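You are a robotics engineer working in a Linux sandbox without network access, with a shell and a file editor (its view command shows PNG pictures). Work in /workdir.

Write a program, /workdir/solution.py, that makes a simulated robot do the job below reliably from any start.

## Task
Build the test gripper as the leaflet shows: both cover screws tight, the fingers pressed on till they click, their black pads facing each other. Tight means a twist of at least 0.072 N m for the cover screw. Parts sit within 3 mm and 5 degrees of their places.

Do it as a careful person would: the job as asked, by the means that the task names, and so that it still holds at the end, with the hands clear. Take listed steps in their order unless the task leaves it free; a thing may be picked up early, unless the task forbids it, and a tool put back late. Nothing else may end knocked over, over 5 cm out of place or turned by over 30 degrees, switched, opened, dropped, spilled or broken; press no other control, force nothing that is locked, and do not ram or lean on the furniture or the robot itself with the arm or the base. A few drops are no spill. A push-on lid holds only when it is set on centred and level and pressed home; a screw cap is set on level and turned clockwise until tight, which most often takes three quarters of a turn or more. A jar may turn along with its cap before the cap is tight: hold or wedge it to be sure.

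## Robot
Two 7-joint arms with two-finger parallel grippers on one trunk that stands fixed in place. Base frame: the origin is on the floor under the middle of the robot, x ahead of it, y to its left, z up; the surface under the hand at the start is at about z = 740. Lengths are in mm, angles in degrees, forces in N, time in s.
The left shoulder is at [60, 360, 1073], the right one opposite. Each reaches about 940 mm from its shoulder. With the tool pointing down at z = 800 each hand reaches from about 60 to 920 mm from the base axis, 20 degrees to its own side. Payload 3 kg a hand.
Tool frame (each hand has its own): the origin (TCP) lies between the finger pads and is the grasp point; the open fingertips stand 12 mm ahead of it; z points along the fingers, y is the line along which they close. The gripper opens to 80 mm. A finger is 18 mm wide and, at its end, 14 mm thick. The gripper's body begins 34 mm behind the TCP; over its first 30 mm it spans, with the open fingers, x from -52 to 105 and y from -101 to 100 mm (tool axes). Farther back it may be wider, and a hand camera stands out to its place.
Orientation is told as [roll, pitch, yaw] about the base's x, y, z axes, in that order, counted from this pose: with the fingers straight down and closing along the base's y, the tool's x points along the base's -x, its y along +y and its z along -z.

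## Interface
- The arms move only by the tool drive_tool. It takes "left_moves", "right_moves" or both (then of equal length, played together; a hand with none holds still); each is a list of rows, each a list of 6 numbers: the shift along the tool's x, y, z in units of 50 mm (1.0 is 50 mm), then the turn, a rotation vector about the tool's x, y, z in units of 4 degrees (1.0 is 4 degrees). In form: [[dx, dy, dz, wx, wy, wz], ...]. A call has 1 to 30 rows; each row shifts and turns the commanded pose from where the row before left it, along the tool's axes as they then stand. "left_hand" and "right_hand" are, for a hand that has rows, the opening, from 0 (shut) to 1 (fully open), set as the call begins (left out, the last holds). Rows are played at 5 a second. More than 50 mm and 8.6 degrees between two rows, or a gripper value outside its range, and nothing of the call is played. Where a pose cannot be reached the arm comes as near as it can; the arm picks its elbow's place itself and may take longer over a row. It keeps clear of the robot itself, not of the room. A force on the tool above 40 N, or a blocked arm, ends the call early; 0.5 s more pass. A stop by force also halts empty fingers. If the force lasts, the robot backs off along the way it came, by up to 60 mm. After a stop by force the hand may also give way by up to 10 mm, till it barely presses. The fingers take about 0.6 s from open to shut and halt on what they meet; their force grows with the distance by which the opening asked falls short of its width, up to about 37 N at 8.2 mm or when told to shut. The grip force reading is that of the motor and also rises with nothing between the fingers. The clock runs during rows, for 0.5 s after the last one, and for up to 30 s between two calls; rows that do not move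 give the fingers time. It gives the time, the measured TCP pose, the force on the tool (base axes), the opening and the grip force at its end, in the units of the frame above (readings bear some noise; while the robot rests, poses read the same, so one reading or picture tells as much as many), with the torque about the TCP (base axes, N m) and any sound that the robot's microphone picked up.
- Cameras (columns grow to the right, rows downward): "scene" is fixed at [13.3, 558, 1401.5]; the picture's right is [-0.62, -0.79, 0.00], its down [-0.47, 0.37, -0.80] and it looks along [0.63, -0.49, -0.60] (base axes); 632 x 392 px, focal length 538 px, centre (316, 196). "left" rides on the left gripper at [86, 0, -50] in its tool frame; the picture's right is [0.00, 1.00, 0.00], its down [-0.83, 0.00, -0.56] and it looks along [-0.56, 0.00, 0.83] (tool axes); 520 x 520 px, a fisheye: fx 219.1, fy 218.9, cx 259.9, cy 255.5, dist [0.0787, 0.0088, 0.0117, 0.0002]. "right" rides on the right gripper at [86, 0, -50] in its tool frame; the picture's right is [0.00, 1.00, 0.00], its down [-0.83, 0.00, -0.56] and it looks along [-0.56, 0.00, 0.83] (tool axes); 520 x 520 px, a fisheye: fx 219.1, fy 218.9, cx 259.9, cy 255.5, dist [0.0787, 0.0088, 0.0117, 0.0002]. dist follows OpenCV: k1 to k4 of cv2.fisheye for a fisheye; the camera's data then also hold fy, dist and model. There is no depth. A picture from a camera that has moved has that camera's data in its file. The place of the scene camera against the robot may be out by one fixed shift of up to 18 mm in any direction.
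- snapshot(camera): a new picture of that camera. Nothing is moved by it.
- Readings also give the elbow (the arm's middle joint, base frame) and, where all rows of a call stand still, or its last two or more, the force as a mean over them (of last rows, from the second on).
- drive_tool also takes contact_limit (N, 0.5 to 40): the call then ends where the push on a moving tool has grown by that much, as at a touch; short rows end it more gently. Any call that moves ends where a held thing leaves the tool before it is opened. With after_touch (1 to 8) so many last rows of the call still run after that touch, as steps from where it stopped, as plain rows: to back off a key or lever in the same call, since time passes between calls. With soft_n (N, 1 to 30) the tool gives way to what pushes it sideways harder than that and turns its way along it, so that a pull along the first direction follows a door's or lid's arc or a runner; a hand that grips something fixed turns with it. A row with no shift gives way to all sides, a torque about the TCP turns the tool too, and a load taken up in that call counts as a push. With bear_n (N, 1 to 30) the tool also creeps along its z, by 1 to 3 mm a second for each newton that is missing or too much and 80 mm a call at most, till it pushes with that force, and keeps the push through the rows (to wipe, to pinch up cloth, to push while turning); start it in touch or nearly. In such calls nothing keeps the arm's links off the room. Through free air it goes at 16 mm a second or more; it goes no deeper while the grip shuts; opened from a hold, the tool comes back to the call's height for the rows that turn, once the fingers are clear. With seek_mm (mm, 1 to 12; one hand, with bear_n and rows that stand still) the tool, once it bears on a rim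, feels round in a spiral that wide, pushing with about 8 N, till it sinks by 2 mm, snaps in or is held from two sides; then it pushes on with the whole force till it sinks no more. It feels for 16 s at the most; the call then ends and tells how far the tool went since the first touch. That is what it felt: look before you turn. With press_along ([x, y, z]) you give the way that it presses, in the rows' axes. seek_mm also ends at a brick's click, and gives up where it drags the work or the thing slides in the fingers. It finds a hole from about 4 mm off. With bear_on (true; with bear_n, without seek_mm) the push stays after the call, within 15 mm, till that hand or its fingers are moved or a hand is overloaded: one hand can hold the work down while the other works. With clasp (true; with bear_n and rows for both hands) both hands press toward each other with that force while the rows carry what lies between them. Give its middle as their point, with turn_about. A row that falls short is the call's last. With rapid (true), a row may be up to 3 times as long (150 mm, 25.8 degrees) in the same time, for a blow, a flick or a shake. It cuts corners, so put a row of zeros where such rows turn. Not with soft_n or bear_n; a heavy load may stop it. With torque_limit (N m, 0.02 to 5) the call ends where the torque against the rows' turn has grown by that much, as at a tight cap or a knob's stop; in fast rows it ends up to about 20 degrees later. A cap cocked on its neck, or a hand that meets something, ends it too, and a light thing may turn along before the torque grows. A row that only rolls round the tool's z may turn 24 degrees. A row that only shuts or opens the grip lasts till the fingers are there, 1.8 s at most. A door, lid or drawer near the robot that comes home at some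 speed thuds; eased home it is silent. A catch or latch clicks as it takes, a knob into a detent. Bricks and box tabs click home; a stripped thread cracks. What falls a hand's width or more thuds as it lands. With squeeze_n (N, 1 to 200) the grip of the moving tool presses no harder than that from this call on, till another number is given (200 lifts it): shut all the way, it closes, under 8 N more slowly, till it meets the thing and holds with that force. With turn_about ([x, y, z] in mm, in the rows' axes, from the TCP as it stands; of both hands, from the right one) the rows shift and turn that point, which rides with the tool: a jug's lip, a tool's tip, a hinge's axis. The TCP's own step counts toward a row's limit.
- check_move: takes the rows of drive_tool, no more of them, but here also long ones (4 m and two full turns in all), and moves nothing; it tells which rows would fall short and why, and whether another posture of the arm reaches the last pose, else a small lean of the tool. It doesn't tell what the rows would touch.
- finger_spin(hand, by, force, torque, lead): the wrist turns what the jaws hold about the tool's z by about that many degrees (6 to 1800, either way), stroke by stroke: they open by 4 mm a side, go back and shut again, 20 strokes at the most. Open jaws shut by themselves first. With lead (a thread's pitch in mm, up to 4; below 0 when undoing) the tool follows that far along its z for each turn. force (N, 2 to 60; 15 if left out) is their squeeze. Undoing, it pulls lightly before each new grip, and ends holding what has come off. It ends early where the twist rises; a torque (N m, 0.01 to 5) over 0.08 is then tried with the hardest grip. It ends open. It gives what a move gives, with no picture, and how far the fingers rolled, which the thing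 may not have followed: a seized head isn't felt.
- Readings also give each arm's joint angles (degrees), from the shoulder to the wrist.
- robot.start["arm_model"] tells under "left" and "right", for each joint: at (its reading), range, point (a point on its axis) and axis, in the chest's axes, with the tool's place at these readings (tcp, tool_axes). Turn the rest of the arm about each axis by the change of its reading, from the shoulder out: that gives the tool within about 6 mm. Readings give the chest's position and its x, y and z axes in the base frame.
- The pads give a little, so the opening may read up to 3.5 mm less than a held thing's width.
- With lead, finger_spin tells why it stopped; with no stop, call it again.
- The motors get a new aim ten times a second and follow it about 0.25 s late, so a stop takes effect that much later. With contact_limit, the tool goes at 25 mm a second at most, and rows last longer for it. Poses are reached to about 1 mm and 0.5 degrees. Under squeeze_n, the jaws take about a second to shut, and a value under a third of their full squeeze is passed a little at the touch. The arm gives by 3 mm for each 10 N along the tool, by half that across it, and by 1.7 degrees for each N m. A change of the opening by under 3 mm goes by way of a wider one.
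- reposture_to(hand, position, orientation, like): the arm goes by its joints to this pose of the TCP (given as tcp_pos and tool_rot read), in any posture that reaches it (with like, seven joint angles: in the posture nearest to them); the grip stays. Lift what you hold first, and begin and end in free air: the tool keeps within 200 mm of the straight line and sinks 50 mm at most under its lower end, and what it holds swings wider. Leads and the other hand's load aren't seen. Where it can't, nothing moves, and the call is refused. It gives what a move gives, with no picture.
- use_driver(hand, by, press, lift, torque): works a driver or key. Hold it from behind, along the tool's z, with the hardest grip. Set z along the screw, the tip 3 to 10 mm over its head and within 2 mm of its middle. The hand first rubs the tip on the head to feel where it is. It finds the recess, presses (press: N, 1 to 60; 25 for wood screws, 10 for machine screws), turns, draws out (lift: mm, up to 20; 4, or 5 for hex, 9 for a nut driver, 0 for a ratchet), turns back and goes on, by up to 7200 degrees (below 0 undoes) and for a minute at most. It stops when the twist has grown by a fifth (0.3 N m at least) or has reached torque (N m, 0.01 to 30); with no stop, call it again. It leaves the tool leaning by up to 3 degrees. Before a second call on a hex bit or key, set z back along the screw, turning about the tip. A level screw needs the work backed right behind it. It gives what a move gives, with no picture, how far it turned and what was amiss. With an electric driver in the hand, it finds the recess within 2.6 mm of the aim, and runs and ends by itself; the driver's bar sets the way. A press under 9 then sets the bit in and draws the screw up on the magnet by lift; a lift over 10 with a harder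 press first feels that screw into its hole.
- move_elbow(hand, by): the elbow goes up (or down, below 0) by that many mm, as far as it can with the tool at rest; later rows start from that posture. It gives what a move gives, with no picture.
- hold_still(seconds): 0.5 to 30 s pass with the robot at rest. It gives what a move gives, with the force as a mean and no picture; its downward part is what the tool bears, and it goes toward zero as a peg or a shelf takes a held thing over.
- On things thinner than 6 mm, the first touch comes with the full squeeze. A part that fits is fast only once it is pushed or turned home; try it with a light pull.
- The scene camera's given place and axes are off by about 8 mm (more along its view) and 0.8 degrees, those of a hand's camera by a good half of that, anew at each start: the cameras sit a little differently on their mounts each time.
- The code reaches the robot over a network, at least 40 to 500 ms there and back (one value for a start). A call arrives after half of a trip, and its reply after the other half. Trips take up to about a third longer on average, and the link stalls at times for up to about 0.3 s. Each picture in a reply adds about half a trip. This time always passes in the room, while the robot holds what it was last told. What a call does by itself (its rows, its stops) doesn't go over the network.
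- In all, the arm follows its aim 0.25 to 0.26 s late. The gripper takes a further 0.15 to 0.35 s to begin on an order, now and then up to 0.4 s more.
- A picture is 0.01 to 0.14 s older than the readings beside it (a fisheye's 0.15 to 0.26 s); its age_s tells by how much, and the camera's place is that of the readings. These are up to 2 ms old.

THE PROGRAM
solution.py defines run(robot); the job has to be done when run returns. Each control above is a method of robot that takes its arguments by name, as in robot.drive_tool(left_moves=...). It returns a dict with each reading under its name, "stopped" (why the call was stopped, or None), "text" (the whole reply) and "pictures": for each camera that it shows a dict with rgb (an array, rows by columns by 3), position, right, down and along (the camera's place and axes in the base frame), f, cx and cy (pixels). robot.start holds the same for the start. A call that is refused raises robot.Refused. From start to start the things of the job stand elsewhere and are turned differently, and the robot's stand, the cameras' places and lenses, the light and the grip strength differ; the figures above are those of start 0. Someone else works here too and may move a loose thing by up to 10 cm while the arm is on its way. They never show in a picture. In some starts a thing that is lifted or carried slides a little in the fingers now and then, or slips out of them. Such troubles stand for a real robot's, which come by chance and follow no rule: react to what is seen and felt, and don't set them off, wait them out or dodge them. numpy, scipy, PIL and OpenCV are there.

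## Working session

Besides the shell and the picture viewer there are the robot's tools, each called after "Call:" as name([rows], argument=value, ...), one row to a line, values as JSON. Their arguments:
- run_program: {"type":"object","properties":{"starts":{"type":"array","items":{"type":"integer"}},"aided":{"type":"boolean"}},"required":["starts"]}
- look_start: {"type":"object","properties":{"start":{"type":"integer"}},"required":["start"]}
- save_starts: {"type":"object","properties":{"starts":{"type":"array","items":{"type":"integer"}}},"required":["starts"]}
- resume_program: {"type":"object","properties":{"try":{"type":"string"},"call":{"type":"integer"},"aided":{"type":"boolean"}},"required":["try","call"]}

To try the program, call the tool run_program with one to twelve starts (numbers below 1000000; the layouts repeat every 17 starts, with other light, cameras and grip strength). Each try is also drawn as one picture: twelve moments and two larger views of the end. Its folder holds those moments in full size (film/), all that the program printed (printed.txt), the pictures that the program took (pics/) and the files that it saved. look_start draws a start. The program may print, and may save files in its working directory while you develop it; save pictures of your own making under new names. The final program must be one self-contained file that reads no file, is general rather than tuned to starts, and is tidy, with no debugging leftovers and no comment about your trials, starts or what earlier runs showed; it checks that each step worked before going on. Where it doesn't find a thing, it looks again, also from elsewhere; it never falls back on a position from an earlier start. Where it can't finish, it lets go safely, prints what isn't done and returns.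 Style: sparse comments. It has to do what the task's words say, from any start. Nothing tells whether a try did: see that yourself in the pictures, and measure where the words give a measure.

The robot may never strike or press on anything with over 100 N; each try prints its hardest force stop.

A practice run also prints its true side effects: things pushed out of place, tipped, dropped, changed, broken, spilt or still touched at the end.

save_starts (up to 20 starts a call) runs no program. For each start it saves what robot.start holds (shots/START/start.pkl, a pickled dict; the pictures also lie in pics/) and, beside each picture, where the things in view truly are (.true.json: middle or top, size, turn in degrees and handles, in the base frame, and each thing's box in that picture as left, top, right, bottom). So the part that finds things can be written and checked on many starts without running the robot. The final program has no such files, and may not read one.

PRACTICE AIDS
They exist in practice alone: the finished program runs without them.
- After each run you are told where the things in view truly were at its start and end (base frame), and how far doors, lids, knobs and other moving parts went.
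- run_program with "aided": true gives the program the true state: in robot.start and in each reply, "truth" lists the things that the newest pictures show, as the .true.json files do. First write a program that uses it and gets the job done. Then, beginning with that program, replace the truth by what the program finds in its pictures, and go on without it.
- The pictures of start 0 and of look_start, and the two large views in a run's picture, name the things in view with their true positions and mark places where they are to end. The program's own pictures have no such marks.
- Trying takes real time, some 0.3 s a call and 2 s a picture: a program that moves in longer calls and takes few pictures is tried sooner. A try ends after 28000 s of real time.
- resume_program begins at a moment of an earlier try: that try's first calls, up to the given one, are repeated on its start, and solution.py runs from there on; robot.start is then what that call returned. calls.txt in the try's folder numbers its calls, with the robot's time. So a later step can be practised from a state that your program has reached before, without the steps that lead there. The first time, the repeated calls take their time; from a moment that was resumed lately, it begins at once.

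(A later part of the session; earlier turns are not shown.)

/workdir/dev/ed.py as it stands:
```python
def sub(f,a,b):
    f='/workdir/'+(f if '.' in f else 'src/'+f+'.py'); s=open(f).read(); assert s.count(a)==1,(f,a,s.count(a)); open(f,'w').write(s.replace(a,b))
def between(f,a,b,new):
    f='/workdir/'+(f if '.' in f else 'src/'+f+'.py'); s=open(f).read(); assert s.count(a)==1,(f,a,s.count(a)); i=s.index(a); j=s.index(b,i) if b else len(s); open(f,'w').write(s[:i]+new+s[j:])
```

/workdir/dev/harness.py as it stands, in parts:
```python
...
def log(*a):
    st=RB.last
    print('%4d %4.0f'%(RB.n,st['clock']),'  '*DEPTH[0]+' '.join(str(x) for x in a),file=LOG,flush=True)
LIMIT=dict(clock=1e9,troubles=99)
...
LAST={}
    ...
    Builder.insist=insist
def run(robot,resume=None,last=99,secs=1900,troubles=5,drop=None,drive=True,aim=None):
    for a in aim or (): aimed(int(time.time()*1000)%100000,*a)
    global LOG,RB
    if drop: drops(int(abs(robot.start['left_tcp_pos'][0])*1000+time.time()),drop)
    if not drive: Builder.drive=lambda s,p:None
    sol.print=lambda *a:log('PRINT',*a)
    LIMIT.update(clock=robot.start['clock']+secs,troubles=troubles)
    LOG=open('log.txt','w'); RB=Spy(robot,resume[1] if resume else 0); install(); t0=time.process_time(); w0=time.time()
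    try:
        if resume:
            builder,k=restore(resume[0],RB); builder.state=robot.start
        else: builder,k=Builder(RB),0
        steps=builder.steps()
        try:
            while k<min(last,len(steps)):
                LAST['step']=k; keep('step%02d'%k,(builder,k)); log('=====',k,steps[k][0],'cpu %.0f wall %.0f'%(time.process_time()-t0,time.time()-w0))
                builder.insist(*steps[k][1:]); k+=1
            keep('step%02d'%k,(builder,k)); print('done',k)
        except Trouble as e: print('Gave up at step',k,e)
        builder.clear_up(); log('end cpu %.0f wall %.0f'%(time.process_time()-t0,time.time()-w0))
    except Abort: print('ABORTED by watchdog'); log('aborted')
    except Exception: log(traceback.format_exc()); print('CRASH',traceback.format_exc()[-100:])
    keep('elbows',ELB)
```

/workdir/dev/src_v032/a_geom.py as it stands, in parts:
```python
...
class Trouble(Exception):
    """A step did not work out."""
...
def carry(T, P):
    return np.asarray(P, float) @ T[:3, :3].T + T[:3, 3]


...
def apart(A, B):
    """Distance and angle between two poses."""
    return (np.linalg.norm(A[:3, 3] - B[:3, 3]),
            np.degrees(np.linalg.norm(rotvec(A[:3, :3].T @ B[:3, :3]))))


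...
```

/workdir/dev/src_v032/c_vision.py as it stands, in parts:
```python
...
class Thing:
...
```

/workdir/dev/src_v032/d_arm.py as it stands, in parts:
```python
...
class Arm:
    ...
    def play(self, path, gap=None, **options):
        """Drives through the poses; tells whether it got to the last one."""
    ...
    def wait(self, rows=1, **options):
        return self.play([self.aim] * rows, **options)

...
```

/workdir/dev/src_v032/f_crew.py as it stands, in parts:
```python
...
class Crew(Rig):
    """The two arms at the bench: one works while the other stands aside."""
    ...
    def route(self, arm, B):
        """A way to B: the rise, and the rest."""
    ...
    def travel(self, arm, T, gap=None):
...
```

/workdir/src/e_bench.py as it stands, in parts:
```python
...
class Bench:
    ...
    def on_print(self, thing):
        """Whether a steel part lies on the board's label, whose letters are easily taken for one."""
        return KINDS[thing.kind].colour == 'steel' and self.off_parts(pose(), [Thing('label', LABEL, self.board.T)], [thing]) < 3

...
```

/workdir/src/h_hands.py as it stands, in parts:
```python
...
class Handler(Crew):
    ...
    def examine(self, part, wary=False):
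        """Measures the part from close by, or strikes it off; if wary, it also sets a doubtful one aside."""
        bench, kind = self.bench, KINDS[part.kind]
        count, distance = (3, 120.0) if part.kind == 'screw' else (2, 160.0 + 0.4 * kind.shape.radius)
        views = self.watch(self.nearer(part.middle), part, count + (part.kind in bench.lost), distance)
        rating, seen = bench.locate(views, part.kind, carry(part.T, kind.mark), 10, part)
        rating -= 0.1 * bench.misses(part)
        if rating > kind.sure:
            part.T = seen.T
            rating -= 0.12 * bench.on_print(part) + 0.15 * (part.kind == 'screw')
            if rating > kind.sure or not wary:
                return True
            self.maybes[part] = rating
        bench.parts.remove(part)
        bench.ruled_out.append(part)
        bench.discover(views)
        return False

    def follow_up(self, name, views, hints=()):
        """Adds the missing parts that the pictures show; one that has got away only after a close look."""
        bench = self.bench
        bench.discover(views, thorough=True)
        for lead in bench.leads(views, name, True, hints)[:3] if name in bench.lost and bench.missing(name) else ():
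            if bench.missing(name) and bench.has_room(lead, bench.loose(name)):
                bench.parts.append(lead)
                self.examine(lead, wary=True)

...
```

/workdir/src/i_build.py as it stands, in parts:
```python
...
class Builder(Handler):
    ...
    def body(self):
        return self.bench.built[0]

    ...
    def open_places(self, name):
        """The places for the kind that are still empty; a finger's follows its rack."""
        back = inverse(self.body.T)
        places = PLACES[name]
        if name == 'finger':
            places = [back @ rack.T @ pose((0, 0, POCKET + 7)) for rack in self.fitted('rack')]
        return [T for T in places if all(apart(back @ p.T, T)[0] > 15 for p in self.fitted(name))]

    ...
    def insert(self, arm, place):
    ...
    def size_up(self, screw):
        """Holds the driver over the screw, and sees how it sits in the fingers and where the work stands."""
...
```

```bash
cd /workdir/dev; export OMP_NUM_THREADS=1 OPENBLAS_NUM_THREADS=1; cat > /tmp/e.py <<'E'
from ed import *
sub('h_hands',"0.12 * bench.on_print(part) + 0.15 * (part.kind == 'screw')","0.12 * bench.on_print(part) + 0.06 * (part.kind == 'screw')")
sub('h_hands',"hints)[:3] if name","hints)[:4] if name")
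sub('dev/harness.py',"def run(robot,resume=None,last=99,secs=1900,troubles=5,drop=None,drive=True,aim=None):","""def chance(seed,plan):
    rng=np.random.default_rng(seed); travel=Crew.travel; left={k:v[1] for k,v in plan.items()}; per={}
    def g(s,arm,T,gap=None):
        k=arm.held and arm.held.kind
        if k in plan and left[k]>0 and arm.gap>EMPTY and apart(arm.aim,T)[0]>40 and rng.random()<plan[k][0] and per.get(LAST['step'],0)<plan[k][2]:
            left[k]-=1; per[LAST['step']]=per.get(LAST['step'],0)+1; rise,rest=s.route(arm,T); arm.play(rise)
            n=int(len(rest)*rng.uniform(0,.95))
            if arm.play(rest[:n]): arm.play(rest[n:n+3],gap=min(arm.gap+14,80))
            arm.wait(3,gap=0)
            log('INJECTED DROP',k,arm.name,carry(arm.load,arm.held.shape.middle).round(),'%d/%d'%(n,len(rest)),'gap',arm.gap); LIMIT['troubles']+=1
            raise Trouble('injected')
        return travel(s,arm,T,gap)
    Crew.travel=g
def shortened():
    steps=Builder.steps
    def fake(s):
        s.bench.parts=[p for p in s.bench.parts]
        for T in s.open_places('screw'):
            t=Thing('screw',SCREW,s.body.T@T); s.bench.built.append(t)
    def st(s):
        out=[x for x in steps(s) if x[-1] not in('pinion','screw')]
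        k=[x[0] for x in out].index('tighten the screws'); out.insert(k,('fake',lambda:fake(s))); return out
    Builder.steps=st; Builder.drive=lambda s,p:s.size_up(p)
def run(robot,resume=None,last=99,secs=1900,troubles=5,drop=None,drive=True,aim=None,plan=None,short=False):
    if plan: chance(int(abs(robot.start['left_tcp_pos'][0])*1000+time.time()),plan)
    if short: shortened()""")
E
PYTHONPATH=.:$PYTHONPATH python /tmp/e.py
cat > /workdir/solution.py <<'E'
import sys
sys.path.insert(0,'/workdir/dev')
import harness
def run(robot): harness.run(robot,secs=2100,troubles=5,short=True,plan={'screwdriver':(0.3,2,2),'finger':(0.7,2,1)})
E
cp /workdir/solution.py stub_short.py
PYTHONPATH=.:$PYTHONPATH python -c "import harness"; ls mock.py; sed -n 1,200p ../src/h_hands.py | sed -n 18,110p
```

```text
mock.py

    @property
    def scenery(self):
        return self.bench.scenery + [arm.held for arm in self.arms.values() if arm.held]

    def take_stock(self):
        views = self.survey(*SURVEYS[0])
        self.bench.tune(views)
        self.bench.discover(views)

    def find(self, name):
        """The loose part of the kind that lies nearest to the work, measured from close by."""
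        bench = self.bench
        centre = bench.built[0].middle if bench.built else bench.board.middle
        surveys, searched = SURVEYS[1:] + SURVEYS[:1], not bench.built
        for _ in range(20):
            maybes = [p for p in self.maybes if p.kind == name]
            if self.astray:
                self.look_round(*self.astray.pop())
                searched = True
            elif bench.loose(name):
                part = min(bench.loose(name), key=lambda p: np.linalg.norm(p.middle - centre))
                if self.examine(part):
                    return part
            elif not searched and name in bench.lost:
                self.search_work(name)
                searched = True
            elif maybes and len(surveys) < len(SURVEYS):
                bench.parts.append(max(maybes, key=self.maybes.get))
                del self.maybes[bench.parts[-1]]
            elif surveys:
                self.follow_up(name, self.survey(*surveys.pop(0)))
                bench.lost |= set() if bench.loose(name) else {name}
        bench.ruled_out, bench.missed = [], []
        raise Missing(f'the {name} cannot be found')

    def examine(self, part, wary=False):
        """Measures the part from close by, or strikes it off; if wary, it also sets a doubtful one aside."""
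        bench, kind = self.bench, KINDS[part.kind]
        count, distance = (3, 120.0) if part.kind == 'screw' else (2, 160.0 + 0.4 * kind.shape.radius)
        views = self.watch(self.nearer(part.middle), part, count + (part.kind in bench.lost), distance)
        rating, seen = bench.locate(views, part.kind, carry(part.T, kind.mark), 10, part)
        rating -= 0.1 * bench.misses(part)
        if rating > kind.sure:
            part.T = seen.T
            rating -= 0.12 * bench.on_print(part) + 0.06 * (part.kind == 'screw')
            if rating > kind.sure or not wary:
                return True
            self.maybes[part] = rating
        bench.parts.remove(part)
        bench.ruled_out.append(part)
        bench.discover(views)
        return False

    def follow_up(self, name, views, hints=()):
        """Adds the missing parts that the pictures show; one that has got away only after a close look."""
        bench = self.bench
        bench.discover(views, thorough=True)
        for lead in bench.leads(views, name, True, hints)[:4] if name in bench.lost and bench.missing(name) else ():
            if bench.missing(name) and bench.has_room(lead, bench.loose(name)):
                bench.parts.append(lead)
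                self.examine(lead, wary=True)

    def look_round(self, name, spot):
        """Looks for a part that has got away, and at what it may have hit."""
        bench = self.bench
        spot = bench.above(spot)
        bench.ruled_out, self.maybes = [], {}
        bench.lost.add(name)
        views = self.watch(self.nearer(spot), Thing(name, PINION, pose(spot)), 3, 210.0)
        bench.parts = [p for p in bench.parts if p in bench.built or np.linalg.norm(p.middle - spot) > 110
                       or match(views, p, bench.scenery) > 0.7 * KINDS[p.kind].sure]
        if bench.built and bench.off_parts(pose(spot), [Thing(name, PINION, pose())], bench.built) < 35:
            self.track(views, FAINT)
        self.follow_up(name, views, [spot])
        if bench.built and bench.missing(name):
            self.search_work(name)

    def view_work(self, count):
        body = self.bench.built[0]
        return self.watch(self.nearer(body.middle), Thing('work', COVER, shifted(body.T, 10 * Z)), count, 190.0)

    def search_work(self, name):
        views = self.view_work(6)
        self.track(views, FAINT)
        self.follow_up(name, views, [self.bench.above(spot) for spot in carry(self.bench.built[0].T, NOOKS)])

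    def track(self, views, least=0.45):
        """Follows the work as it shifts on the board."""
        built = self.bench.built
        anchor = next((p for p in built if p.kind == 'cover'), built[0])
        seen = Thing(anchor.kind, anchor.shape, anchor.T)
        trials = [(anchor.T @ pose(R=turn(Z, yaw)), grid(15, 15, 1.5).reshape(-1, 3)) for yaw in range(-12, 13, 2)]
```

```bash
cd /workdir/dev; cat > /tmp/e.py <<'E'
from ed import *
sub('dev/harness.py',"s.bench.parts=[p for p in s.bench.parts]","s.bench.parts=[p for p in s.bench.parts if p.kind!='screw']")
sub('dev/harness.py',"s.bench.built.append(t)","s.bench.built.append(t); s.bench.parts.append(t)")
E
PYTHONPATH=.:$PYTHONPATH python /tmp/e.py
```

```text
(no output)
```

Call:
run_program(starts=[69,71,73,75,81,84], aided=true)

```text
start 69: the program ran to its end; ended at 1472 s after 877 calls; force stops 0; side effects: none; picture: runs/035_start69/film.png
truly, at the start (base frame, mm): gripper body middle [595.0, -126.0, 776.0], turned -89.0 degrees; pinion middle [522.0, -39.0, 755.0], turned 32.0 degrees; red cover middle [649.0, -325.0, 761.0], turned -89.0 degrees; jaw rack middle [461.0, 164.0, 767.0], turned 31.0 degrees; jaw rack middle [442.0, -138.0, 767.0], turned 21.0 degrees; gripper finger middle [612.0, 54.0, 783.0], turned 160.0 degrees; cover screw middle [722.0, -229.0, 743.0], turned 60.0 degrees; gripper finger middle [723.0, 2.0, 773.0], turned -80.0 degrees; cover screw middle [688.0, -87.0, 759.0], turned 125.0 degrees; kit screwdriver middle [479.0, -299.0, 765.0], turned -89.0 degrees; gripper kit board middle [550.0, -127.0, 749.0], turned -89.0 degrees; leaflet middle [878.0, -26.0, 873.0], turned -84.0 degrees
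truly, at the end (base frame, mm): gripper body middle [441.0, -5.0, 776.0], turned 180.0 degrees; pinion middle [522.0, -39.0, 755.0], turned 32.0 degrees; red cover middle [441.0, -5.0, 799.0], turned 0.0 degrees; jaw rack middle [455.0, -5.0, 801.0], turned 180.0 degrees; cover screw middle [722.0, -229.0, 743.0], turned 60.0 degrees; gripper finger middle [473.0, -5.0, 836.0], turned 180.0 degrees; cover screw middle [688.0, -87.0, 759.0], turned 125.0 degrees; kit screwdriver middle [480.0, -299.0, 758.0], turned -88.0 degrees
done 13

start 71: the program ran to its end; ended at 1253 s after 730 calls; force stops 0; side effects: grip driver is still touched; picture: runs/035_start71/film.png
truly, at the start (base frame, mm): gripper body middle [581.0, -82.0, 776.0], turned -179.0 degrees; pinion middle [417.0, -7.0, 755.0], turned 103.0 degrees; red cover middle [627.0, -304.0, 761.0], turned -90.0 degrees; jaw rack middle [674.0, 124.0, 767.0], turned 103.0 degrees; jaw rack middle [743.0, -36.0, 757.0], turned 72.0 degrees; gripper finger middle [380.0, 81.0, 783.0], turned 12.0 degrees; cover screw middle [384.0, -16.0, 759.0], turned 46.0 degrees; gripper finger middle [438.0, 194.0, 783.0], turned -129.0 degrees; cover screw middle [413.0, -87.0, 759.0], turned -17.0 degrees; kit screwdriver middle [457.0, -274.0, 765.0], turned -90.0 degrees; gripper kit board middle [531.0, -104.0, 749.0], turned -90.0 degrees; leaflet middle [918.0, -5.0, 873.0], turned -91.0 degrees
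truly, at the end (base frame, mm): gripper body middle [553.0, -4.0, 776.0], turned -178.0 degrees; pinion middle [417.0, -7.0, 755.0], turned 103.0 degrees; red cover middle [553.0, -3.0, 799.0], turned -178.0 degrees; jaw rack middle [569.0, -3.0, 801.0], turned -178.0 degrees; gripper finger middle [521.0, -5.0, 836.0], turned 2.0 degrees; cover screw middle [384.0, -16.0, 759.0], turned 46.0 degrees; gripper finger middle [587.0, -3.0, 836.0], turned -178.0 degrees; cover screw middle [413.0, -87.0, 759.0], turned -17.0 degrees; kit screwdriver middle [579.0, -269.0, 763.0], turned 91.0 degrees; gripper kit board middle [531.0, -104.0, 749.0], turned -90.0 degrees; leaflet middle [918.0, -5.0, 873.0], turned -91.0 degrees
ABORTED by watchdog

start 73: the program ran to its end; ended at 1268 s after 749 calls; force stops 0; side effects: grip body is still touched; picture: runs/035_start73/film.png
truly, at the start (base frame, mm): gripper body middle [644.0, -150.0, 776.0], turned -22.0 degrees; pinion middle [527.0, 116.0, 755.0], turned -10.0 degrees; red cover middle [675.0, -304.0, 761.0], turned -91.0 degrees; jaw rack middle [530.0, -25.0, 767.0], turned 30.0 degrees; jaw rack middle [684.0, 182.0, 767.0], turned -33.0 degrees; gripper finger middle [457.0, 18.0, 783.0], turned -127.0 degrees; gripper finger middle [578.0, 256.0, 773.0], turned 137.0 degrees; cover screw middle [740.0, -95.0, 759.0], turned 150.0 degrees; kit screwdriver middle [505.0, -272.0, 765.0], turned -91.0 degrees; gripper kit board middle [582.0, -103.0, 749.0], turned -91.0 degrees
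truly, at the end (base frame, mm): gripper body middle [625.0, 22.0, 776.0], turned -61.0 degrees; pinion middle [527.0, 116.0, 755.0], turned -10.0 degrees; red cover middle [625.0, 22.0, 799.0], turned -61.0 degrees; jaw rack middle [618.0, 35.0, 801.0], turned -61.0 degrees; jaw rack middle [633.0, 8.0, 801.0], turned 119.0 degrees; gripper finger middle [560.0, 9.0, 765.0], turned 29.0 degrees; gripper finger middle [578.0, 256.0, 773.0], turned 137.0 degrees; cover screw middle [740.0, -95.0, 759.0], turned 150.0 degrees; gripper kit board middle [582.0, -103.0, 749.0], turned -91.0 degrees; kit screwdriver middle [505.0, -273.0, 765.0], turned -92.0 degrees; leaflet middle [947.0, -116.0, 873.0], turned -99.0 degrees
ABORTED by watchdog

start 75: the program ran to its end; ended at 1020 s after 675 calls; force stops 0; side effects: none; picture: runs/035_start75/film.png
truly, at the start (base frame, mm): gripper body middle [471.0, -71.0, 776.0], turned 6.0 degrees; pinion middle [608.0, 41.0, 755.0], turned 25.0 degrees; red cover middle [590.0, -280.0, 761.0], turned -90.0 degrees; jaw rack middle [392.0, 44.0, 767.0], turned 115.0 degrees; jaw rack middle [499.0, 257.0, 757.0], turned -22.0 degrees; gripper finger middle [582.0, 210.0, 783.0], turned -12.0 degrees; cover screw middle [371.0, -139.0, 759.0], turned -132.0 degrees; gripper finger middle [673.0, 150.0, 773.0], turned 172.0 degrees; cover screw middle [606.0, -119.0, 759.0], turned 145.0 degrees; kit screwdriver middle [420.0, -250.0, 765.0], turned -90.0 degrees; gripper kit board middle [495.0, -80.0, 749.0], turned -90.0 degrees; leaflet middle [850.0, -81.0, 873.0], turned -88.0 degrees
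truly, at the end (base frame, mm): gripper body middle [495.0, -61.0, 776.0], turned 0.0 degrees; pinion middle [608.0, 41.0, 755.0], turned 25.0 degrees; red cover middle [495.0, -60.0, 799.0], turned -180.0 degrees; jaw rack middle [510.0, -60.0, 801.0], turned -180.0 degrees; jaw rack middle [480.0, -61.0, 801.0], turned 0.0 degrees; gripper finger middle [582.0, 210.0, 783.0], turned -12.0 degrees; cover screw middle [371.0, -139.0, 759.0], turned -132.0 degrees; gripper finger middle [673.0, 150.0, 773.0], turned 172.0 degrees; cover screw middle [606.0, -119.0, 759.0], turned 145.0 degrees
Gave up at step 8 the screwdriver cannot be found

start 81: the program ran to its end; ended at 1168 s after 666 calls; force stops 0; side effects: none; picture: runs/035_start81/film.png
truly, at the start (base frame, mm): gripper body middle [675.0, -1.0, 772.0], turned 104.0 degrees; pinion middle [655.0, 256.0, 750.0], turned 90.0 degrees; red cover middle [589.0, -222.0, 761.0], turned -89.0 degrees; jaw rack middle [365.0, -13.0, 767.0], turned -87.0 degrees; jaw rack middle [523.0, 95.0, 767.0], turned -86.0 degrees; gripper finger middle [596.0, 334.0, 751.0], turned -12.0 degrees; cover screw middle [556.0, 27.0, 759.0], turned 10.0 degrees; gripper finger middle [374.0, 93.0, 783.0], turned 32.0 degrees; cover screw middle [505.0, -81.0, 759.0], turned 21.0 degrees; kit screwdriver middle [418.0, -195.0, 765.0], turned -89.0 degrees; gripper kit board middle [490.0, -23.0, 749.0], turned -89.0 degrees; leaflet middle [859.0, 37.0, 873.0], turned -85.0 degrees
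truly, at the end (base frame, mm): gripper body middle [468.0, 17.0, 776.0], turned 120.0 degrees; pinion middle [655.0, 256.0, 750.0], turned 90.0 degrees; red cover middle [468.0, 18.0, 799.0], turned -60.0 degrees; jaw rack middle [459.0, 31.0, 801.0], turned -60.0 degrees; gripper finger middle [740.0, 82.0, 749.0], turned 93.0 degrees; cover screw middle [556.0, 27.0, 759.0], turned 10.0 degrees; gripper finger middle [485.0, -12.0, 836.0], turned 120.0 degrees; cover screw middle [505.0, -81.0, 759.0], turned 21.0 degrees; gripper kit board middle [490.0, -23.0, 749.0], turned -89.0 degrees; kit screwdriver middle [418.0, -196.0, 765.0], turned -89.0 degrees; leaflet middle [859.0, 37.0, 873.0], turned -85.0 degrees
ABORTED by watchdog

start 84: the program ran to its end; ended at 1191 s after 770 calls; force stops 0; side effects: grip driver on the floor; picture: runs/035_start84/film.png
truly, at the start (base frame, mm): gripper body middle [752.0, -71.0, 774.0], turned -103.0 degrees; pinion middle [778.0, 135.0, 745.0], turned -129.0 degrees; red cover middle [690.0, -230.0, 761.0], turned -90.0 degrees; jaw rack middle [548.0, 58.0, 767.0], turned -44.0 degrees; jaw rack middle [594.0, -152.0, 767.0], turned -39.0 degrees; gripper finger middle [508.0, 125.0, 783.0], turned -57.0 degrees; cover screw middle [445.0, 60.0, 759.0], turned 160.0 degrees; gripper finger middle [715.0, 45.0, 783.0], turned -146.0 degrees; cover screw middle [483.0, -15.0, 759.0], turned 34.0 degrees; gripper kit board middle [595.0, -30.0, 749.0], turned -90.0 degrees; kit screwdriver middle [520.0, -200.0, 765.0], turned -90.0 degrees
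truly, at the end (base frame, mm): gripper body middle [581.0, -23.0, 776.0], turned 180.0 degrees; pinion middle [778.0, 135.0, 745.0], turned -129.0 degrees; red cover middle [581.0, -23.0, 799.0], turned 180.0 degrees; jaw rack middle [567.0, -23.0, 801.0], turned 0.0 degrees; jaw rack middle [597.0, -23.0, 801.0], turned -180.0 degrees; gripper finger middle [508.0, 125.0, 783.0], turned -57.0 degrees; cover screw middle [445.0, 60.0, 759.0], turned 160.0 degrees; gripper finger middle [715.0, 45.0, 783.0], turned -146.0 degrees; cover screw middle [483.0, -15.0, 759.0], turned 34.0 degrees
Gave up at step 8 the screwdriver cannot be found
```

```bash
cd /workdir; for s in 75 84; do echo == $s; n=$(grep -m1 -n 'tighten the screws' runs/035_start$s/log.txt | cut -d: -f2 | awk '{print $1}'); dev/L 035_start$s $n 2000 170 | head -60; done
```

```text
== 75
 224 361 seated True cover [ 0.4 0.6 -0.3] 0.1 m 0.82 err [-0. 0.4 -0.1] true yaw -180 tilt 0
 224 361 ===== 7 fake cpu 32 wall 586
 224 361 ===== 8 tighten the screws cpu 32 wall 586
 231 373 locate screwdriver 0.42 [ 418.36 -351.41 758.03] yaw -90.7 tilt 87.2 err [-0.5 0.5 -1.9] true yaw -90 tilt 0
 245 390 hand over from right
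 248 395 ! drive_ ['heard: thud'] [ 495.5 -206.9 975.5] F [0.9 0.9 0.6]
 249 397 INJECTED DROP screwdriver right [ 496. -220. 941.] 9/18 gap 0.1
 249 397 PRINT injected; trying again
 253 404 look_round
 262 418 discover 3 [] n 9
 262 418 leads screwdriver []
 262 418 search work
 281 467 discover 6 [] n 9
 281 467 leads screwdriver []
 281 467 survey ((290, 170, 55), (-170, 210), 0, (80, 70), 165)
 325 545 discover 12 [] n 9
 325 545 leads screwdriver []
 325 545 survey ((290, 170, 55), (-90, 130), 70, (58, 66), 150)
 363 587 discover 12 [] n 9
 363 587 leads screwdriver []
 363 587 survey ((460, 330, 200, 65), (-170, 0, 200), -60, (70, 60), 160)
 439 678 discover 20 [] n 9
 439 678 leads screwdriver []
 439 678 survey ((270, 90), (-70, 130), 0, (64, 56), 200)
 464 716 discover 8 [] n 9
 464 716 leads screwdriver []
 464 716 PRINT the screwdriver cannot be found; trying again
 470 731 search work
 488 761 discover 6 [] n 9
 488 761 leads screwdriver []
 488 761 survey ((290, 170, 55), (-170, 210), 0, (80, 70), 165)
 532 838 discover 12 [] n 9
 532 838 leads screwdriver []
 532 838 survey ((290, 170, 55), (-90, 130), 70, (58, 66), 150)
 570 882 discover 12 [] n 9
 570 882 leads screwdriver []
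 570 882 survey ((460, 330, 200, 65), (-170, 0, 200), -60, (70, 60), 160)
 645 968 discover 20 [] n 9
 645 968 leads screwdriver []
 645 968 survey ((270, 90), (-70, 130), 0, (64, 56), 200)
 670 1006 discover 8 [] n 9
 670 1006 leads screwdriver []
 675 1020 end cpu 409 wall 1869
== 84
 252 436 seated True cover [-0.2 -0.2 -0.1] 0.3 m 0.78 err [-0.2 -0.1 0.1] true yaw -180 tilt 0
 252 436 ===== 7 fake cpu 38 wall 697
 252 436 ===== 8 tighten the screws cpu 38 wall 697
 258 448 locate screwdriver 0.45 [ 518.09 -301.04 757.97] yaw -90.7 tilt 87.1 err [-0.7 0.8 -1.9] true yaw -90 tilt 0
 268 463 hand over from right
 281 480 hold screwdriver 0.60 moved [-0.6 -0. 0.7] [ 0.1 -0.5 -0.1] gap 31.4 origin [139.5 -0.3 4.8] err [-0.2 3.3 1.2] 
 289 487 hold screwdriver 0.60 moved [-0.2 0. 0.2] [-0.2 -0.1 -0.1] gap 31.4 origin [139.3 -0.4 5.2] err [-0.7 3.4 0.4] 
 299 508 drive
 305 518 hold screwdriver 0.76 moved [-0.5 -0. -0. ] [0.3 0.2 0. ] gap 32.8 origin [ 0.2 -0.8 173.5] err [-3.4 -0.8 0.8] 
 305 518 driven [57. 0. -3.] err [154.9 -8.4 43.2] true yaw 34 tilt 0
 305 518 drive
 310 526 ! drive_ ['heard: thud, thud, thud'] [ 525.2 -21.8 1008.8] F [-0.2 -0.2 -0.7]
 310 526 INJECTED DROP screwdriver left [525. -22. 937.] 3/6 gap 0.1
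 310 526 PRINT injected; trying again
 314 536 look_round
 323 553 discover 3 [] n 9
 323 553 leads screwdriver []
 323 553 search work
 342 600 discover 6 [] n 9
 342 600 leads screwdriver []
 342 600 survey ((290, 170, 55), (-170, 210), 0, (80, 70), 165)
 385 684 discover 12 [] n 9
 385 684 leads screwdriver []
 385 684 survey ((290, 170, 55), (-90, 130), 70, (58, 66), 150)
 422 731 discover 12 [] n 9
 422 731 leads screwdriver []
 422 731 survey ((460, 330, 200, 65), (-170, 0, 200), -60, (70, 60), 160)
 516 838 discover 24 [] n 9
 516 838 leads screwdriver []
 516 838 survey ((270, 90), (-70, 130), 0, (64, 56), 200)
 541 872 discover 8 [] n 9
 541 872 leads screwdriver []
 541 872 PRINT the screwdriver cannot be found; trying again
 547 881 search work
 565 914 discover 6 [] n 9
 565 914 leads screwdriver []
 565 914 survey ((290, 170, 55), (-170, 210), 0, (80, 70), 165)
 608 994 discover 12 [] n 9
 608 994 leads screwdriver []
 608 994 survey ((290, 170, 55), (-90, 130), 70, (58, 66), 150)
 645 1040 discover 12 [] n 9
 645 1040 leads screwdriver []
 645 1040 survey ((460, 330, 200, 65), (-170, 0, 200), -60, (70, 60), 160)
 739 1148 discover 24 [] n 9
 739 1148 leads screwdriver []
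 739 1148 survey ((270, 90), (-70, 130), 0, (64, 56), 200)
 764 1181 discover 8 [] n 9
 764 1181 leads screwdriver []
 770 1191 end cpu 342 wall 2079
```

```bash
cd /workdir; for s in 71 73 81; do echo == $s; n=$(grep -m1 -n 'tighten the screws' runs/035_start$s/log.txt | cut -d: -f2 | awk '{print $1}'); dev/L 035_start$s $n 2000 160 | grep -v -E "hold screwdriver|~ truth (gripper body|pinion|cover screw|jaw)" | head -90; done
```

```text
== 71
 283 466 seated True cover [ 0.1 0.3 -0.5] 0.1 m 0.78 err [-0.3 -0.4 -0.4] true yaw -178 tilt 0
 283 466 ===== 7 fake cpu 38 wall 759
 283 466 ===== 8 tighten the screws cpu 38 wall 759
 289 477 locate screwdriver 0.44 [ 455.28 -375.27 757.99] yaw -90.6 tilt 87.2 err [-0.7 0.6 -2. ] true yaw -90 tilt 0
 298 491 hand over from right
 325 530 drive
 331 541 driven [57. 0. -3.] err [196.7 85.2 43.1] true yaw -17 tilt 0
 331 541 drive
 338 550 driven [-57. 0. -3.] err [112.1 9.9 43.1] true yaw 46 tilt 0
 338 550 hand over from left
 342 559 ! drive_ ['heard: thud'] [ 571.8 -184. 1022.6] F [-1. 0.2 -0.6]
 343 561 INJECTED DROP screwdriver left [ 571. -183. 951.] 9/14 gap 0.0
 343 561 PRINT injected; trying again
 347 569 ===== 9 press the first finger on cpu 44 wall 921
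 347 569 look_round
 350 573 ~ truth kit screwdriver [578.0, -269.0, 763.0] 92.0 92
 356 584 discover 3 [] n 9
 356 584 leads screwdriver [[574, -270, 764]]
 365 623 locate screwdriver 0.41 [ 563.38 -168.64 758.04] yaw 96.0 tilt 86.4 err [-4. -0.9 1.4] true yaw 92 tilt 92
 365 623 examined True 
 372 638 locate finger 0.65 [378. 80.24 749.98] yaw 11.8 tilt 0.1 err [-0.7 -0.5 -0. ] true yaw 12 tilt 0
 381 654 centred [('rack', 35.8, 'err [0.2 0.1 0.1] true'), ('rack', -34.9, 'err [-0.5 0. 0.1] t')]
 381 654 plan finger left price 1.3 grip 0 w19 open 35 lean 0>0 [518.04 -4.63 803.14] yaw 2.0 tilt 0.0
 400 684 ! drive_ ['row 7 (left hand): touch'] [520.9 -4.5 861.1] F [-0.4 0. -1.2]
 401 687 ! drive_ ['the left tool went since the first touch: [0.4, -0.2, -0.7]', 'heard: snap', 'row 3 (left hand): it sank and bears again, or is held from tw
 401 687 inserted [ 0.55 -0.33 0.75] yaw 0.0 tilt 0.4 F [ 0.6 0. -0.5]
 410 701 seated True finger [ 0.6 -0.3 -0.2] 0.6 m 0.71 err [-0.8 0.6 -0. ] true yaw 2 tilt 0
 410 701 ===== 10 press the second finger on cpu 74 wall 1112
 417 713 locate finger 0.70 [438.57 195.38 750.36] yaw -128.2 tilt 0.1 err [-0.3 0.3 0.4] true yaw -129 tilt 0
 427 730 centred [('rack', 35.7, 'err [0.5 0.2 0.1] true'), ('rack', -34.9, 'err [-1.1 0.2 0.1] t'), ('finger', -34.1, 'err [-0.5 0.6 0.1] t')]
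 427 730 plan finger left price 2.1 grip 0 w19 open 35 lean 0>0 [589.02 -2.08 803.14] yaw -178.0 tilt 0.0
 443 752 ! drive_ ['heard: thud'] [585.1 -2.6 946.4] F [ 0. -0.3 0.1]
 444 754 INJECTED DROP finger left [587. -2. 933.] 6/13 gap 0.0
 444 754 PRINT injected; trying again
 447 762 look_round
 450 767 ~ truth gripper finger [547.0, 71.0, 759.0] 143.0 106
 456 778 discover 3 [] n 9
 456 778 leads finger [[546, 72, 758]]
 470 812 locate finger 0.70 [572.44 52.36 766.13] yaw 143.6 tilt 75.1 err [-0.4 0.6 -0.2] true yaw 143 tilt 106
 470 812 examined True 
 483 833 locate finger 0.69 [572.12 52.46 766.1 ] yaw 143.1 tilt 75.0 err [-0.7 0.8 -0.2] true yaw 143 tilt 106
 493 851 centred [('rack', 35.9, 'err [0.4 0.1 0.1] true'), ('rack', -34.9, 'err [-1.3 0. 0.1] t'), ('finger', -34.2, 'err [-0.9 0.4 0.1] t')]
 493 851 rearrange
 493 851 plan finger right price 32.1 grip 6 w19 open 35 lean 25>25 [ 444.78 -171.02 765.65] yaw 98.1 tilt 75.0
 509 887 ! drive_ ['row 4 (right hand): touch'] [ 437.2 -117.9 770. ] F [0.1 0.3 0. ]
 515 894 ~ truth gripper finger [441.0, -138.0, 759.0] 99.0 106
 523 907 locate finger 0.68 [ 445.34 -169.88 766.22] yaw 99.5 tilt 75.1 err [-0.7 -0.1 -0.1] true yaw 99 tilt 106
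 533 926 centred [('rack', 35.9, 'err [0.5 0.2 0.1] true'), ('rack', -34.9, 'err [-1.3 0.1 0.1] t'), ('finger', -34.3, 'err [-0.9 0.4 0.1] t')]
 546 944 hand over from right
 573 993 ! drive_ ['heard: snap', 'row 6 (left hand): touch'] [586.1 -2.8 853.2] F [ 0.3 0.3 -0.5]
 573 993 inserted [-0.64 0.68 -1.45] yaw -0.2 tilt 0.2 F [ 0.3 0.3 -0.5]
 582 1005 seated True finger [ 0.5 0.7 -0. ] 0.7 m 0.71 err [-0.2 0.3 0.1] true yaw -178 tilt 0
 582 1005 ===== 11 put the screwdriver back cpu 96 wall 1567
 594 1026 locate screwdriver 0.41 [ 564.69 -168.68 753.99] yaw 95.3 tilt 84.6 err [-4. -0.8 0.6] true yaw 92 tilt 92
 594 1026 plan screwdriver right price 4.5 grip 2 w32 open 48 lean 5>7 [ 455.28 -375.27 757.99] yaw -90.6 tilt 87.2
 605 1048 PRINT the screwdriver is not between the fingers as it should be; trying again
 623 1076 locate screwdriver 0.41 [ 564.68 -168.71 753.83] yaw 95.3 tilt 84.5 err [-3.9 -0.8 0.6] true yaw 92 tilt 93
 623 1076 plan screwdriver right price 4.5 grip 2 w32 open 48 lean 5>7 [ 455.28 -375.27 757.99] yaw -90.6 tilt 87.2
 638 1101 PRINT the screwdriver is not between the fingers as it should be; trying again
 656 1128 locate screwdriver 0.41 [ 566.46 -168.25 754.07] yaw 94.7 tilt 84.5 err [-4.2 -0.4 0.9] true yaw 91 tilt 92
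 656 1128 plan screwdriver right price 4.5 grip 2 w32 open 48 lean 4>7 [ 455.28 -375.27 757.99] yaw -90.6 tilt 87.2
 666 1148 PRINT the screwdriver is not between the fingers as it should be; trying again
 683 1174 locate screwdriver 0.42 [ 567.05 -168.45 753.87] yaw 94.4 tilt 84.6 err [-4.1 -0.7 0.5] true yaw 91 tilt 93
 683 1174 plan screwdriver right price 4.5 grip 2 w32 open 48 lean 5>7 [ 455.28 -375.27 757.99] yaw -90.6 tilt 87.2
 697 1199 PRINT the screwdriver is not between the fingers as it should be; trying again
 705 1212 elbow reposture_to right [114.6, -387.6, 1393.0] [-22.6, -4.2, -2.9, 128.2, -0.2, 56.1, -25.6]
 716 1229 locate screwdriver 0.41 [ 567.35 -168.15 753.97] yaw 94.3 tilt 84.6 err [-4. -0.4 0.6] true yaw 91 tilt 93
 716 1229 plan screwdriver right price 4.5 grip 2 w32 open 48 lean 5>7 [ 455.28 -375.27 757.99] yaw -90.6 tilt 87.2
 729 1252 PRINT the screwdriver is not between the fingers as it should be; trying again
 730 1253 aborted
== 73
 243 367 seated True cover [-0.4 -0.5 -0.7] 0.4 m 0.80 err [ 0.1 -0.3 -0.5] true yaw -60 tilt 0
 243 367 ===== 7 fake cpu 34 wall 605
 243 367 ===== 8 tighten the screws cpu 34 wall 605
 249 378 locate screwdriver 0.49 [ 501.94 -373.71 757.58] yaw -91.6 tilt 87.1 err [-0.2 0.1 -2.3] true yaw -91 tilt 0
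 263 393 hand over from right
 292 431 drive
 297 442 INJECTED DROP screwdriver left [597. 72. 940.] 13/15 gap 0.0
 297 442 PRINT injected; trying again
 301 451 look_round
 310 465 discover 3 [] n 9
 310 465 leads screwdriver []
 310 465 search work
 329 521 discover 6 [] n 9
 329 521 leads screwdriver [[528, -17, 785]]
 338 565 locate screwdriver 0.47 [587.4 62.36 808.81] yaw -126.9 tilt 76.0 err [-0.1 0.3 -3.9] true yaw 53 tilt 20
 338 565 examined True 
 347 580 locate screwdriver 0.46 [587.15 62.47 809.6 ] yaw -126.7 tilt 75.6 err [ 0.1 0.3 -3.8] true yaw 53 tilt 20
 347 580 plan screwdriver right price 10.5 grip 2 w32 open 48 lean 14>3 [ 501.94 -373.71 757.58] yaw -91.6 tilt 87.1
 377 628 locate screwdriver 0.47 [ 500.03 -373.05 757.89] yaw -93.2 tilt 87.1 err [-0.3 0.7 -2. ] true yaw -93 tilt 0
 391 646 hand over from right
 394 651 ! drive_ ['heard: thud'] [ 602.8 -126.6 986.8] F [-0.2 -0.7 -0.1]
 395 652 INJECTED DROP screwdriver right [ 602. -132. 948.] 11/18 gap 0.0
 395 652 PRINT injected; trying again
 401 661 look_round
 404 665 ~ truth kit screwdriver [519.0, -111.0, 765.0] -62.0 0
 410 675 discover 3 [] n 9
 410 675 leads screwdriver [[518, -110, 763]]
 419 702 locate screwdriver 0.40 [ 564.46 -200.54 755.34] yaw -62.7 tilt 86.4 err [-1.3 0.9 -3.3] true yaw -62 tilt 0
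 419 702 examined True 
 428 717 locate screwdriver 0.47 [ 563.48 -201.05 757.31] yaw -63.1 tilt 87.1 err [-1.6 0.8 -2.5] true yaw -62 tilt 0
 442 736 hand over from right
 472 773 drive
 478 782 driven [57. 0. -3.] err [-142.6 165.5 43.2] true yaw 150 tilt 0
 478 782 drive
 484 788 driven [-57. 0. -3.] err [-86.1 66.7 43.2] true yaw 150 tilt 0
 484 788 hand over from left
 519 838 ! drive_ ['row 4 (right hand): touch'] [ 505.4 -234. 767. ] F [ 0. -0.6 0. ]
 521 841 ===== 9 press the first finger on cpu 252 wall 1665
 528 851 locate finger 0.69 [457.71 19.28 750.18] yaw -127.7 tilt 0.1 err [0. 0.3 0.2] true yaw -127 tilt 0
 537 865 centred [('rack', 34.4, 'err [ 0.6 -0.7 0.2] t'), ('rack', -34.9, 'err [ 0.7 -0.1 0.2] t')]
 537 865 plan finger right price 0.7 grip 0 w19 open 35 lean 0>0 [608.92 51.16 803.17] yaw -60.1 tilt 0.0
 555 886 INJECTED DROP finger right [609. 50. 881.] 8/12 gap 0.4
 555 886 PRINT injected; trying again
 559 894 look_round
 562 898 ~ truth gripper finger [561.0, 9.0, 765.0] 30.0 98
 568 908 discover 3 [] n 9
 568 908 leads finger [[560, 9, 765]]
 577 949 locate finger 0.67 [590.51 20.84 771.93] yaw 36.6 tilt 81.1 err [-0.6 -0.1 0.6] true yaw 30 tilt 98
 577 949 examined True 
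 586 965 locate finger 0.67 [590.91 20.86 771.39] yaw 32.6 tilt 81.5 err [-0.3 0. 0.3] true yaw 30 tilt 98
 595 980 centred [('rack', 34.5, 'err [ 0.8 -0.5 0.2] t'), ('rack', -35.0, 'err [ 0.9 -0. 0.2] t')]
 599 991 ! drive_ ['row 6 (left hand): touch'] [578.9 13.4 786.8] F [ 0.6 -1.6 0.4]
 599 991 PRINT something is in the way of taking the finger; trying again
 617 1023 locate finger 0.63 [590.41 21.54 771.67] yaw 34.1 tilt 81.4 err [ 0.4 -0.7 0.5] true yaw 29 tilt 98
 626 1037 centred [('rack', 34.4, 'err [-0. 0.3 0.2] t'), ('rack', -35.3, 'err [-0.4 0.4 0.2] t')]
 630 1046 ! drive_ ['row 7 (left hand): touch'] [577.8 14.9 788.1] F [-0.7 1. 0.8]
 630 1046 PRINT something is in the way of taking the finger; trying again
 645 1073 locate finger 0.65 [590.32 21.75 771.32] yaw 32.4 tilt 81.4 err [0.3 0.4 0.2] true yaw 29 tilt 98
 655 1090 centred [('rack', 34.3, 'err [0.1 0.2 0.2] true'), ('rack', -35.2, 'err [-0.3 0.4 0.2] t')]
 659 1101 ! drive_ ['row 6 (left hand): touch'] [577.8 13.7 788.3] F [-0.7 -0.1 1.2]
 659 1101 PRINT something is in the way of taking the finger; trying again
 675 1128 locate finger 0.63 [590.43 21.63 771.37] yaw 30.3 tilt 81.5 err [0.4 0.4 0.3] true yaw 29 tilt 98
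 684 1145 centred [('rack', 34.4, 'err [0.1 0.3 0.2] true'), ('rack', -35.4, 'err [-0.2 0.3 0.2] t')]
 688 1155 ! drive_ ['row 6 (left hand): touch'] [579.2 15.4 788.9] F [0.2 0.1 0.6]
 688 1155 PRINT something is in the way of taking the finger; trying again
 704 1182 locate finger 0.63 [590.36 21.67 771.55] yaw 32.6 tilt 81.5 err [0.3 0.4 0.4] true yaw 29 tilt 98
 714 1200 centred [('rack', 34.3, 'err [0.2 0.2 0.2] true'), ('rack', -35.1, 'err [-0.3 0.4 0.2] t')]
 718 1211 ! drive_ ['row 6 (left hand): touch'] [578.1 16.7 788.7] F [-0.1 0.3 0.5]
 718 1211 PRINT something is in the way of taking the finger; trying again
 733 1237 locate finger 0.64 [590.5 21.54 770.99] yaw 33.0 tilt 81.7 err [ 0.4 0.3 -0. ] true yaw 29 tilt 98
 743 1255 centred [('rack', 34.3, 'err [0.1 0. 0.2] true'), ('rack', -35.2, 'err [-0.3 0.3 0.2] t')]
 748 1266 ! drive_ ['row 6 (left hand): touch'] [577.4 15.9 788.5] F [0. 0.6 0.8]
 748 1266 PRINT something is in the way of taking the finger; trying again
 749 1268 aborted
== 81
 237 404 seated True cover [ 0.2 -0.1 -0.3] 0.2 m 0.79 err [ 0.1 0.5 -0.1] true yaw -60 tilt 0
 237 404 ===== 7 fake cpu 40 wall 655
 237 404 ===== 8 tighten the screws cpu 40 wall 655
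 243 414 locate screwdriver 0.49 [ 418.62 -295.74 757.42] yaw -89.6 tilt 87.1 err [-0.1 1.1 -2.4] true yaw -89 tilt 0
 257 431 hand over from right
 286 472 drive
 292 481 driven [57. 0. -3.] err [-65.9 147.1 43.2] true yaw 21 tilt 0
 292 481 drive
 298 488 driven [-57. 0. -3.] err [-8.4 48.6 43.2] true yaw 21 tilt 0
 298 488 hand over from left
 336 545 ===== 9 press the first finger on cpu 47 wall 905
 344 561 locate finger 0.64 [372.2 91.68 750.48] yaw 32.7 tilt 0.1 err [-0.7 -0.7 0.5] true yaw 32 tilt 0
 353 577 centred [('rack', 34.5, 'err [0.2 0.5 0.2] true'), ('rack', -36.0, 'err [ 0.1 -0.8 0.2] t')]
 353 577 plan finger left price 1.9 grip 0 w19 open 35 lean 0>0 [485.92 -13.59 803.2 ] yaw 120.3 tilt 0.0
 371 603 INJECTED DROP finger left [484. -12. 882.] 10/14 gap 0.0
 371 603 PRINT injected; trying again
 375 610 look_round
 378 615 ~ truth gripper finger [451.0, 19.0, 812.0] 139.0 86
 384 627 discover 3 [] n 9
 384 627 leads finger [[451, 19, 812], [515, -208, 759], [586, -175, 760], [590, -253, 764]]
 393 672 locate finger 0.70 [476.38 -2.33 811.76] yaw 137.0 tilt 86.5 err [0.4 0.2 0.6] true yaw 139 tilt 86
 393 672 examined True 
 402 688 locate finger 0.65 [476.21 -2.15 812.04] yaw 140.0 tilt 86.5 err [0.1 0.3 0.8] true yaw 139 tilt 86
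 402 688 seated False finger [14.6 2.7 8.8] 88.2 m 0.68 err [0.1 0.3 0.8] true yaw 139 tilt 86
 411 704 centred [('rack', 35.6, 'err [0.8 0.3 0.2] true'), ('rack', -35.6, 'err [ 0.1 -0.4 0.2] t')]
 425 723 hand over from right
 452 769 ! drive_ ['heard: snap'] [483.5 -10.6 855. ] F [1.4 2. 2.3]
 452 769 inserted [-0.81 0.73 0.09] yaw 0.3 tilt 0.1 F [1.4 2. 2.3]
 461 783 seated True finger [ 0.2 0.8 -0.3] 0.2 m 0.68 err [-0.3 -0.4 -0.1] true yaw 120 tilt 0
 461 783 ===== 10 press the second finger on cpu 172 wall 1441
 472 802 locate finger 0.64 [587.5 301.9 751.96] yaw -12.7 tilt 89.2 err [-0. -0.2 0.5] true yaw -12 tilt 93
 482 822 centred [('rack', 35.8, 'err [0.9 0.6 0.2] true'), ('rack', -35.6, 'err [0.1 0.6 0.2] true'), ('finger', -35.6, 'err [ 0.2 -0.3 0.2] t')]
 496 841 hand over from left
 499 849 ! drive_ ['heard: thud'] [610.2 102.9 985.8] F [-0.5 -0.3 0.3]
 500 851 INJECTED DROP finger left [ 609. 99. 1008.] 25/28 gap 0.0
 500 851 PRINT injected; trying again
 506 861 look_round
 509 866 ~ truth gripper finger [740.0, 82.0, 749.0] 93.0 106
 517 879 discover 3 [] n 9
 517 879 leads finger [[740, 81, 748]]
 529 897 locate finger 0.62 [741.58 49.44 755.98] yaw 94.2 tilt 75.2 err [-0.1 -0.4 -0.2] true yaw 93 tilt 106
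 529 897 examined True 
 541 916 locate finger 0.64 [741.4 49.4 756.08] yaw 93.3 tilt 75.2 err [-0.3 -0.4 -0.1] true yaw 93 tilt 106
 551 933 centred [('rack', 36.1, 'err [0.8 1. 0.2] true'), ('rack', -35.6, 'err [0.1 0.7 0.2] true'), ('finger', -35.7, 'err [ 0.3 -0.3 0.2] t')]
 551 933 rearrange
 551 933 make room for finger
 551 933 PRINT there is no way to take hold of the finger; trying again
 568 965 locate finger 0.67 [741.34 49.45 756.27] yaw 93.6 tilt 75.2 err [-0.5 -0.4 0. ] true yaw 93 tilt 106
 579 986 centred [('rack', 35.8, 'err [1.2 0.6 0.2] true'), ('rack', -35.6, 'err [0.4 0.6 0.2] true'), ('finger', -35.7, 'err [ 0.6 -0.2 0.2] t')]
 579 986 rearrange
 579 986 make room for finger
 579 986 PRINT there is no way to take hold of the finger; trying again
 596 1023 locate finger 0.67 [741.58 49.42 755.89] yaw 93.7 tilt 75.1 err [-0.2 -0.4 -0.4] true yaw 93 tilt 106
 607 1045 centred [('rack', 35.6, 'err [1.1 0.6 0.2] true'), ('rack', -35.6, 'err [0.3 0.8 0.2] true'), ('finger', -35.8, 'err [ 0.5 -0.2 0.2] t')]
 607 1045 rearrange
 607 1045 make room for finger
 607 1045 PRINT there is no way to take hold of the finger; trying again
 625 1082 locate finger 0.66 [741.47 49.42 755.99] yaw 93.5 tilt 75.2 err [-0.4 -0.4 -0.2] true yaw 93 tilt 106
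 636 1104 centred [('rack', 35.8, 'err [0.9 0.4 0.2] true'), ('rack', -35.6, 'err [0.1 0.4 0.2] true'), ('finger', -35.6, 'err [ 0.2 -0.5 0.2] t')]
 636 1104 rearrange
 636 1104 make room for finger
 636 1104 PRINT there is no way to take hold of the finger; trying again
 654 1140 locate finger 0.67 [741.4 49.31 756.08] yaw 93.3 tilt 75.2 err [-0.3 -0.5 -0.2] true yaw 93 tilt 106
 665 1162 centred [('rack', 35.7, 'err [1.1 0.6 0.2] true'), ('rack', -35.6, 'err [0.2 0.7 0.2] true'), ('finger', -35.6, 'err [ 0.4 -0.1 0.2] t')]
 665 1162 rearrange
 665 1162 make room for finger
 665 1162 PRINT there is no way to take hold of the finger; trying again
 666 1168 aborted
```

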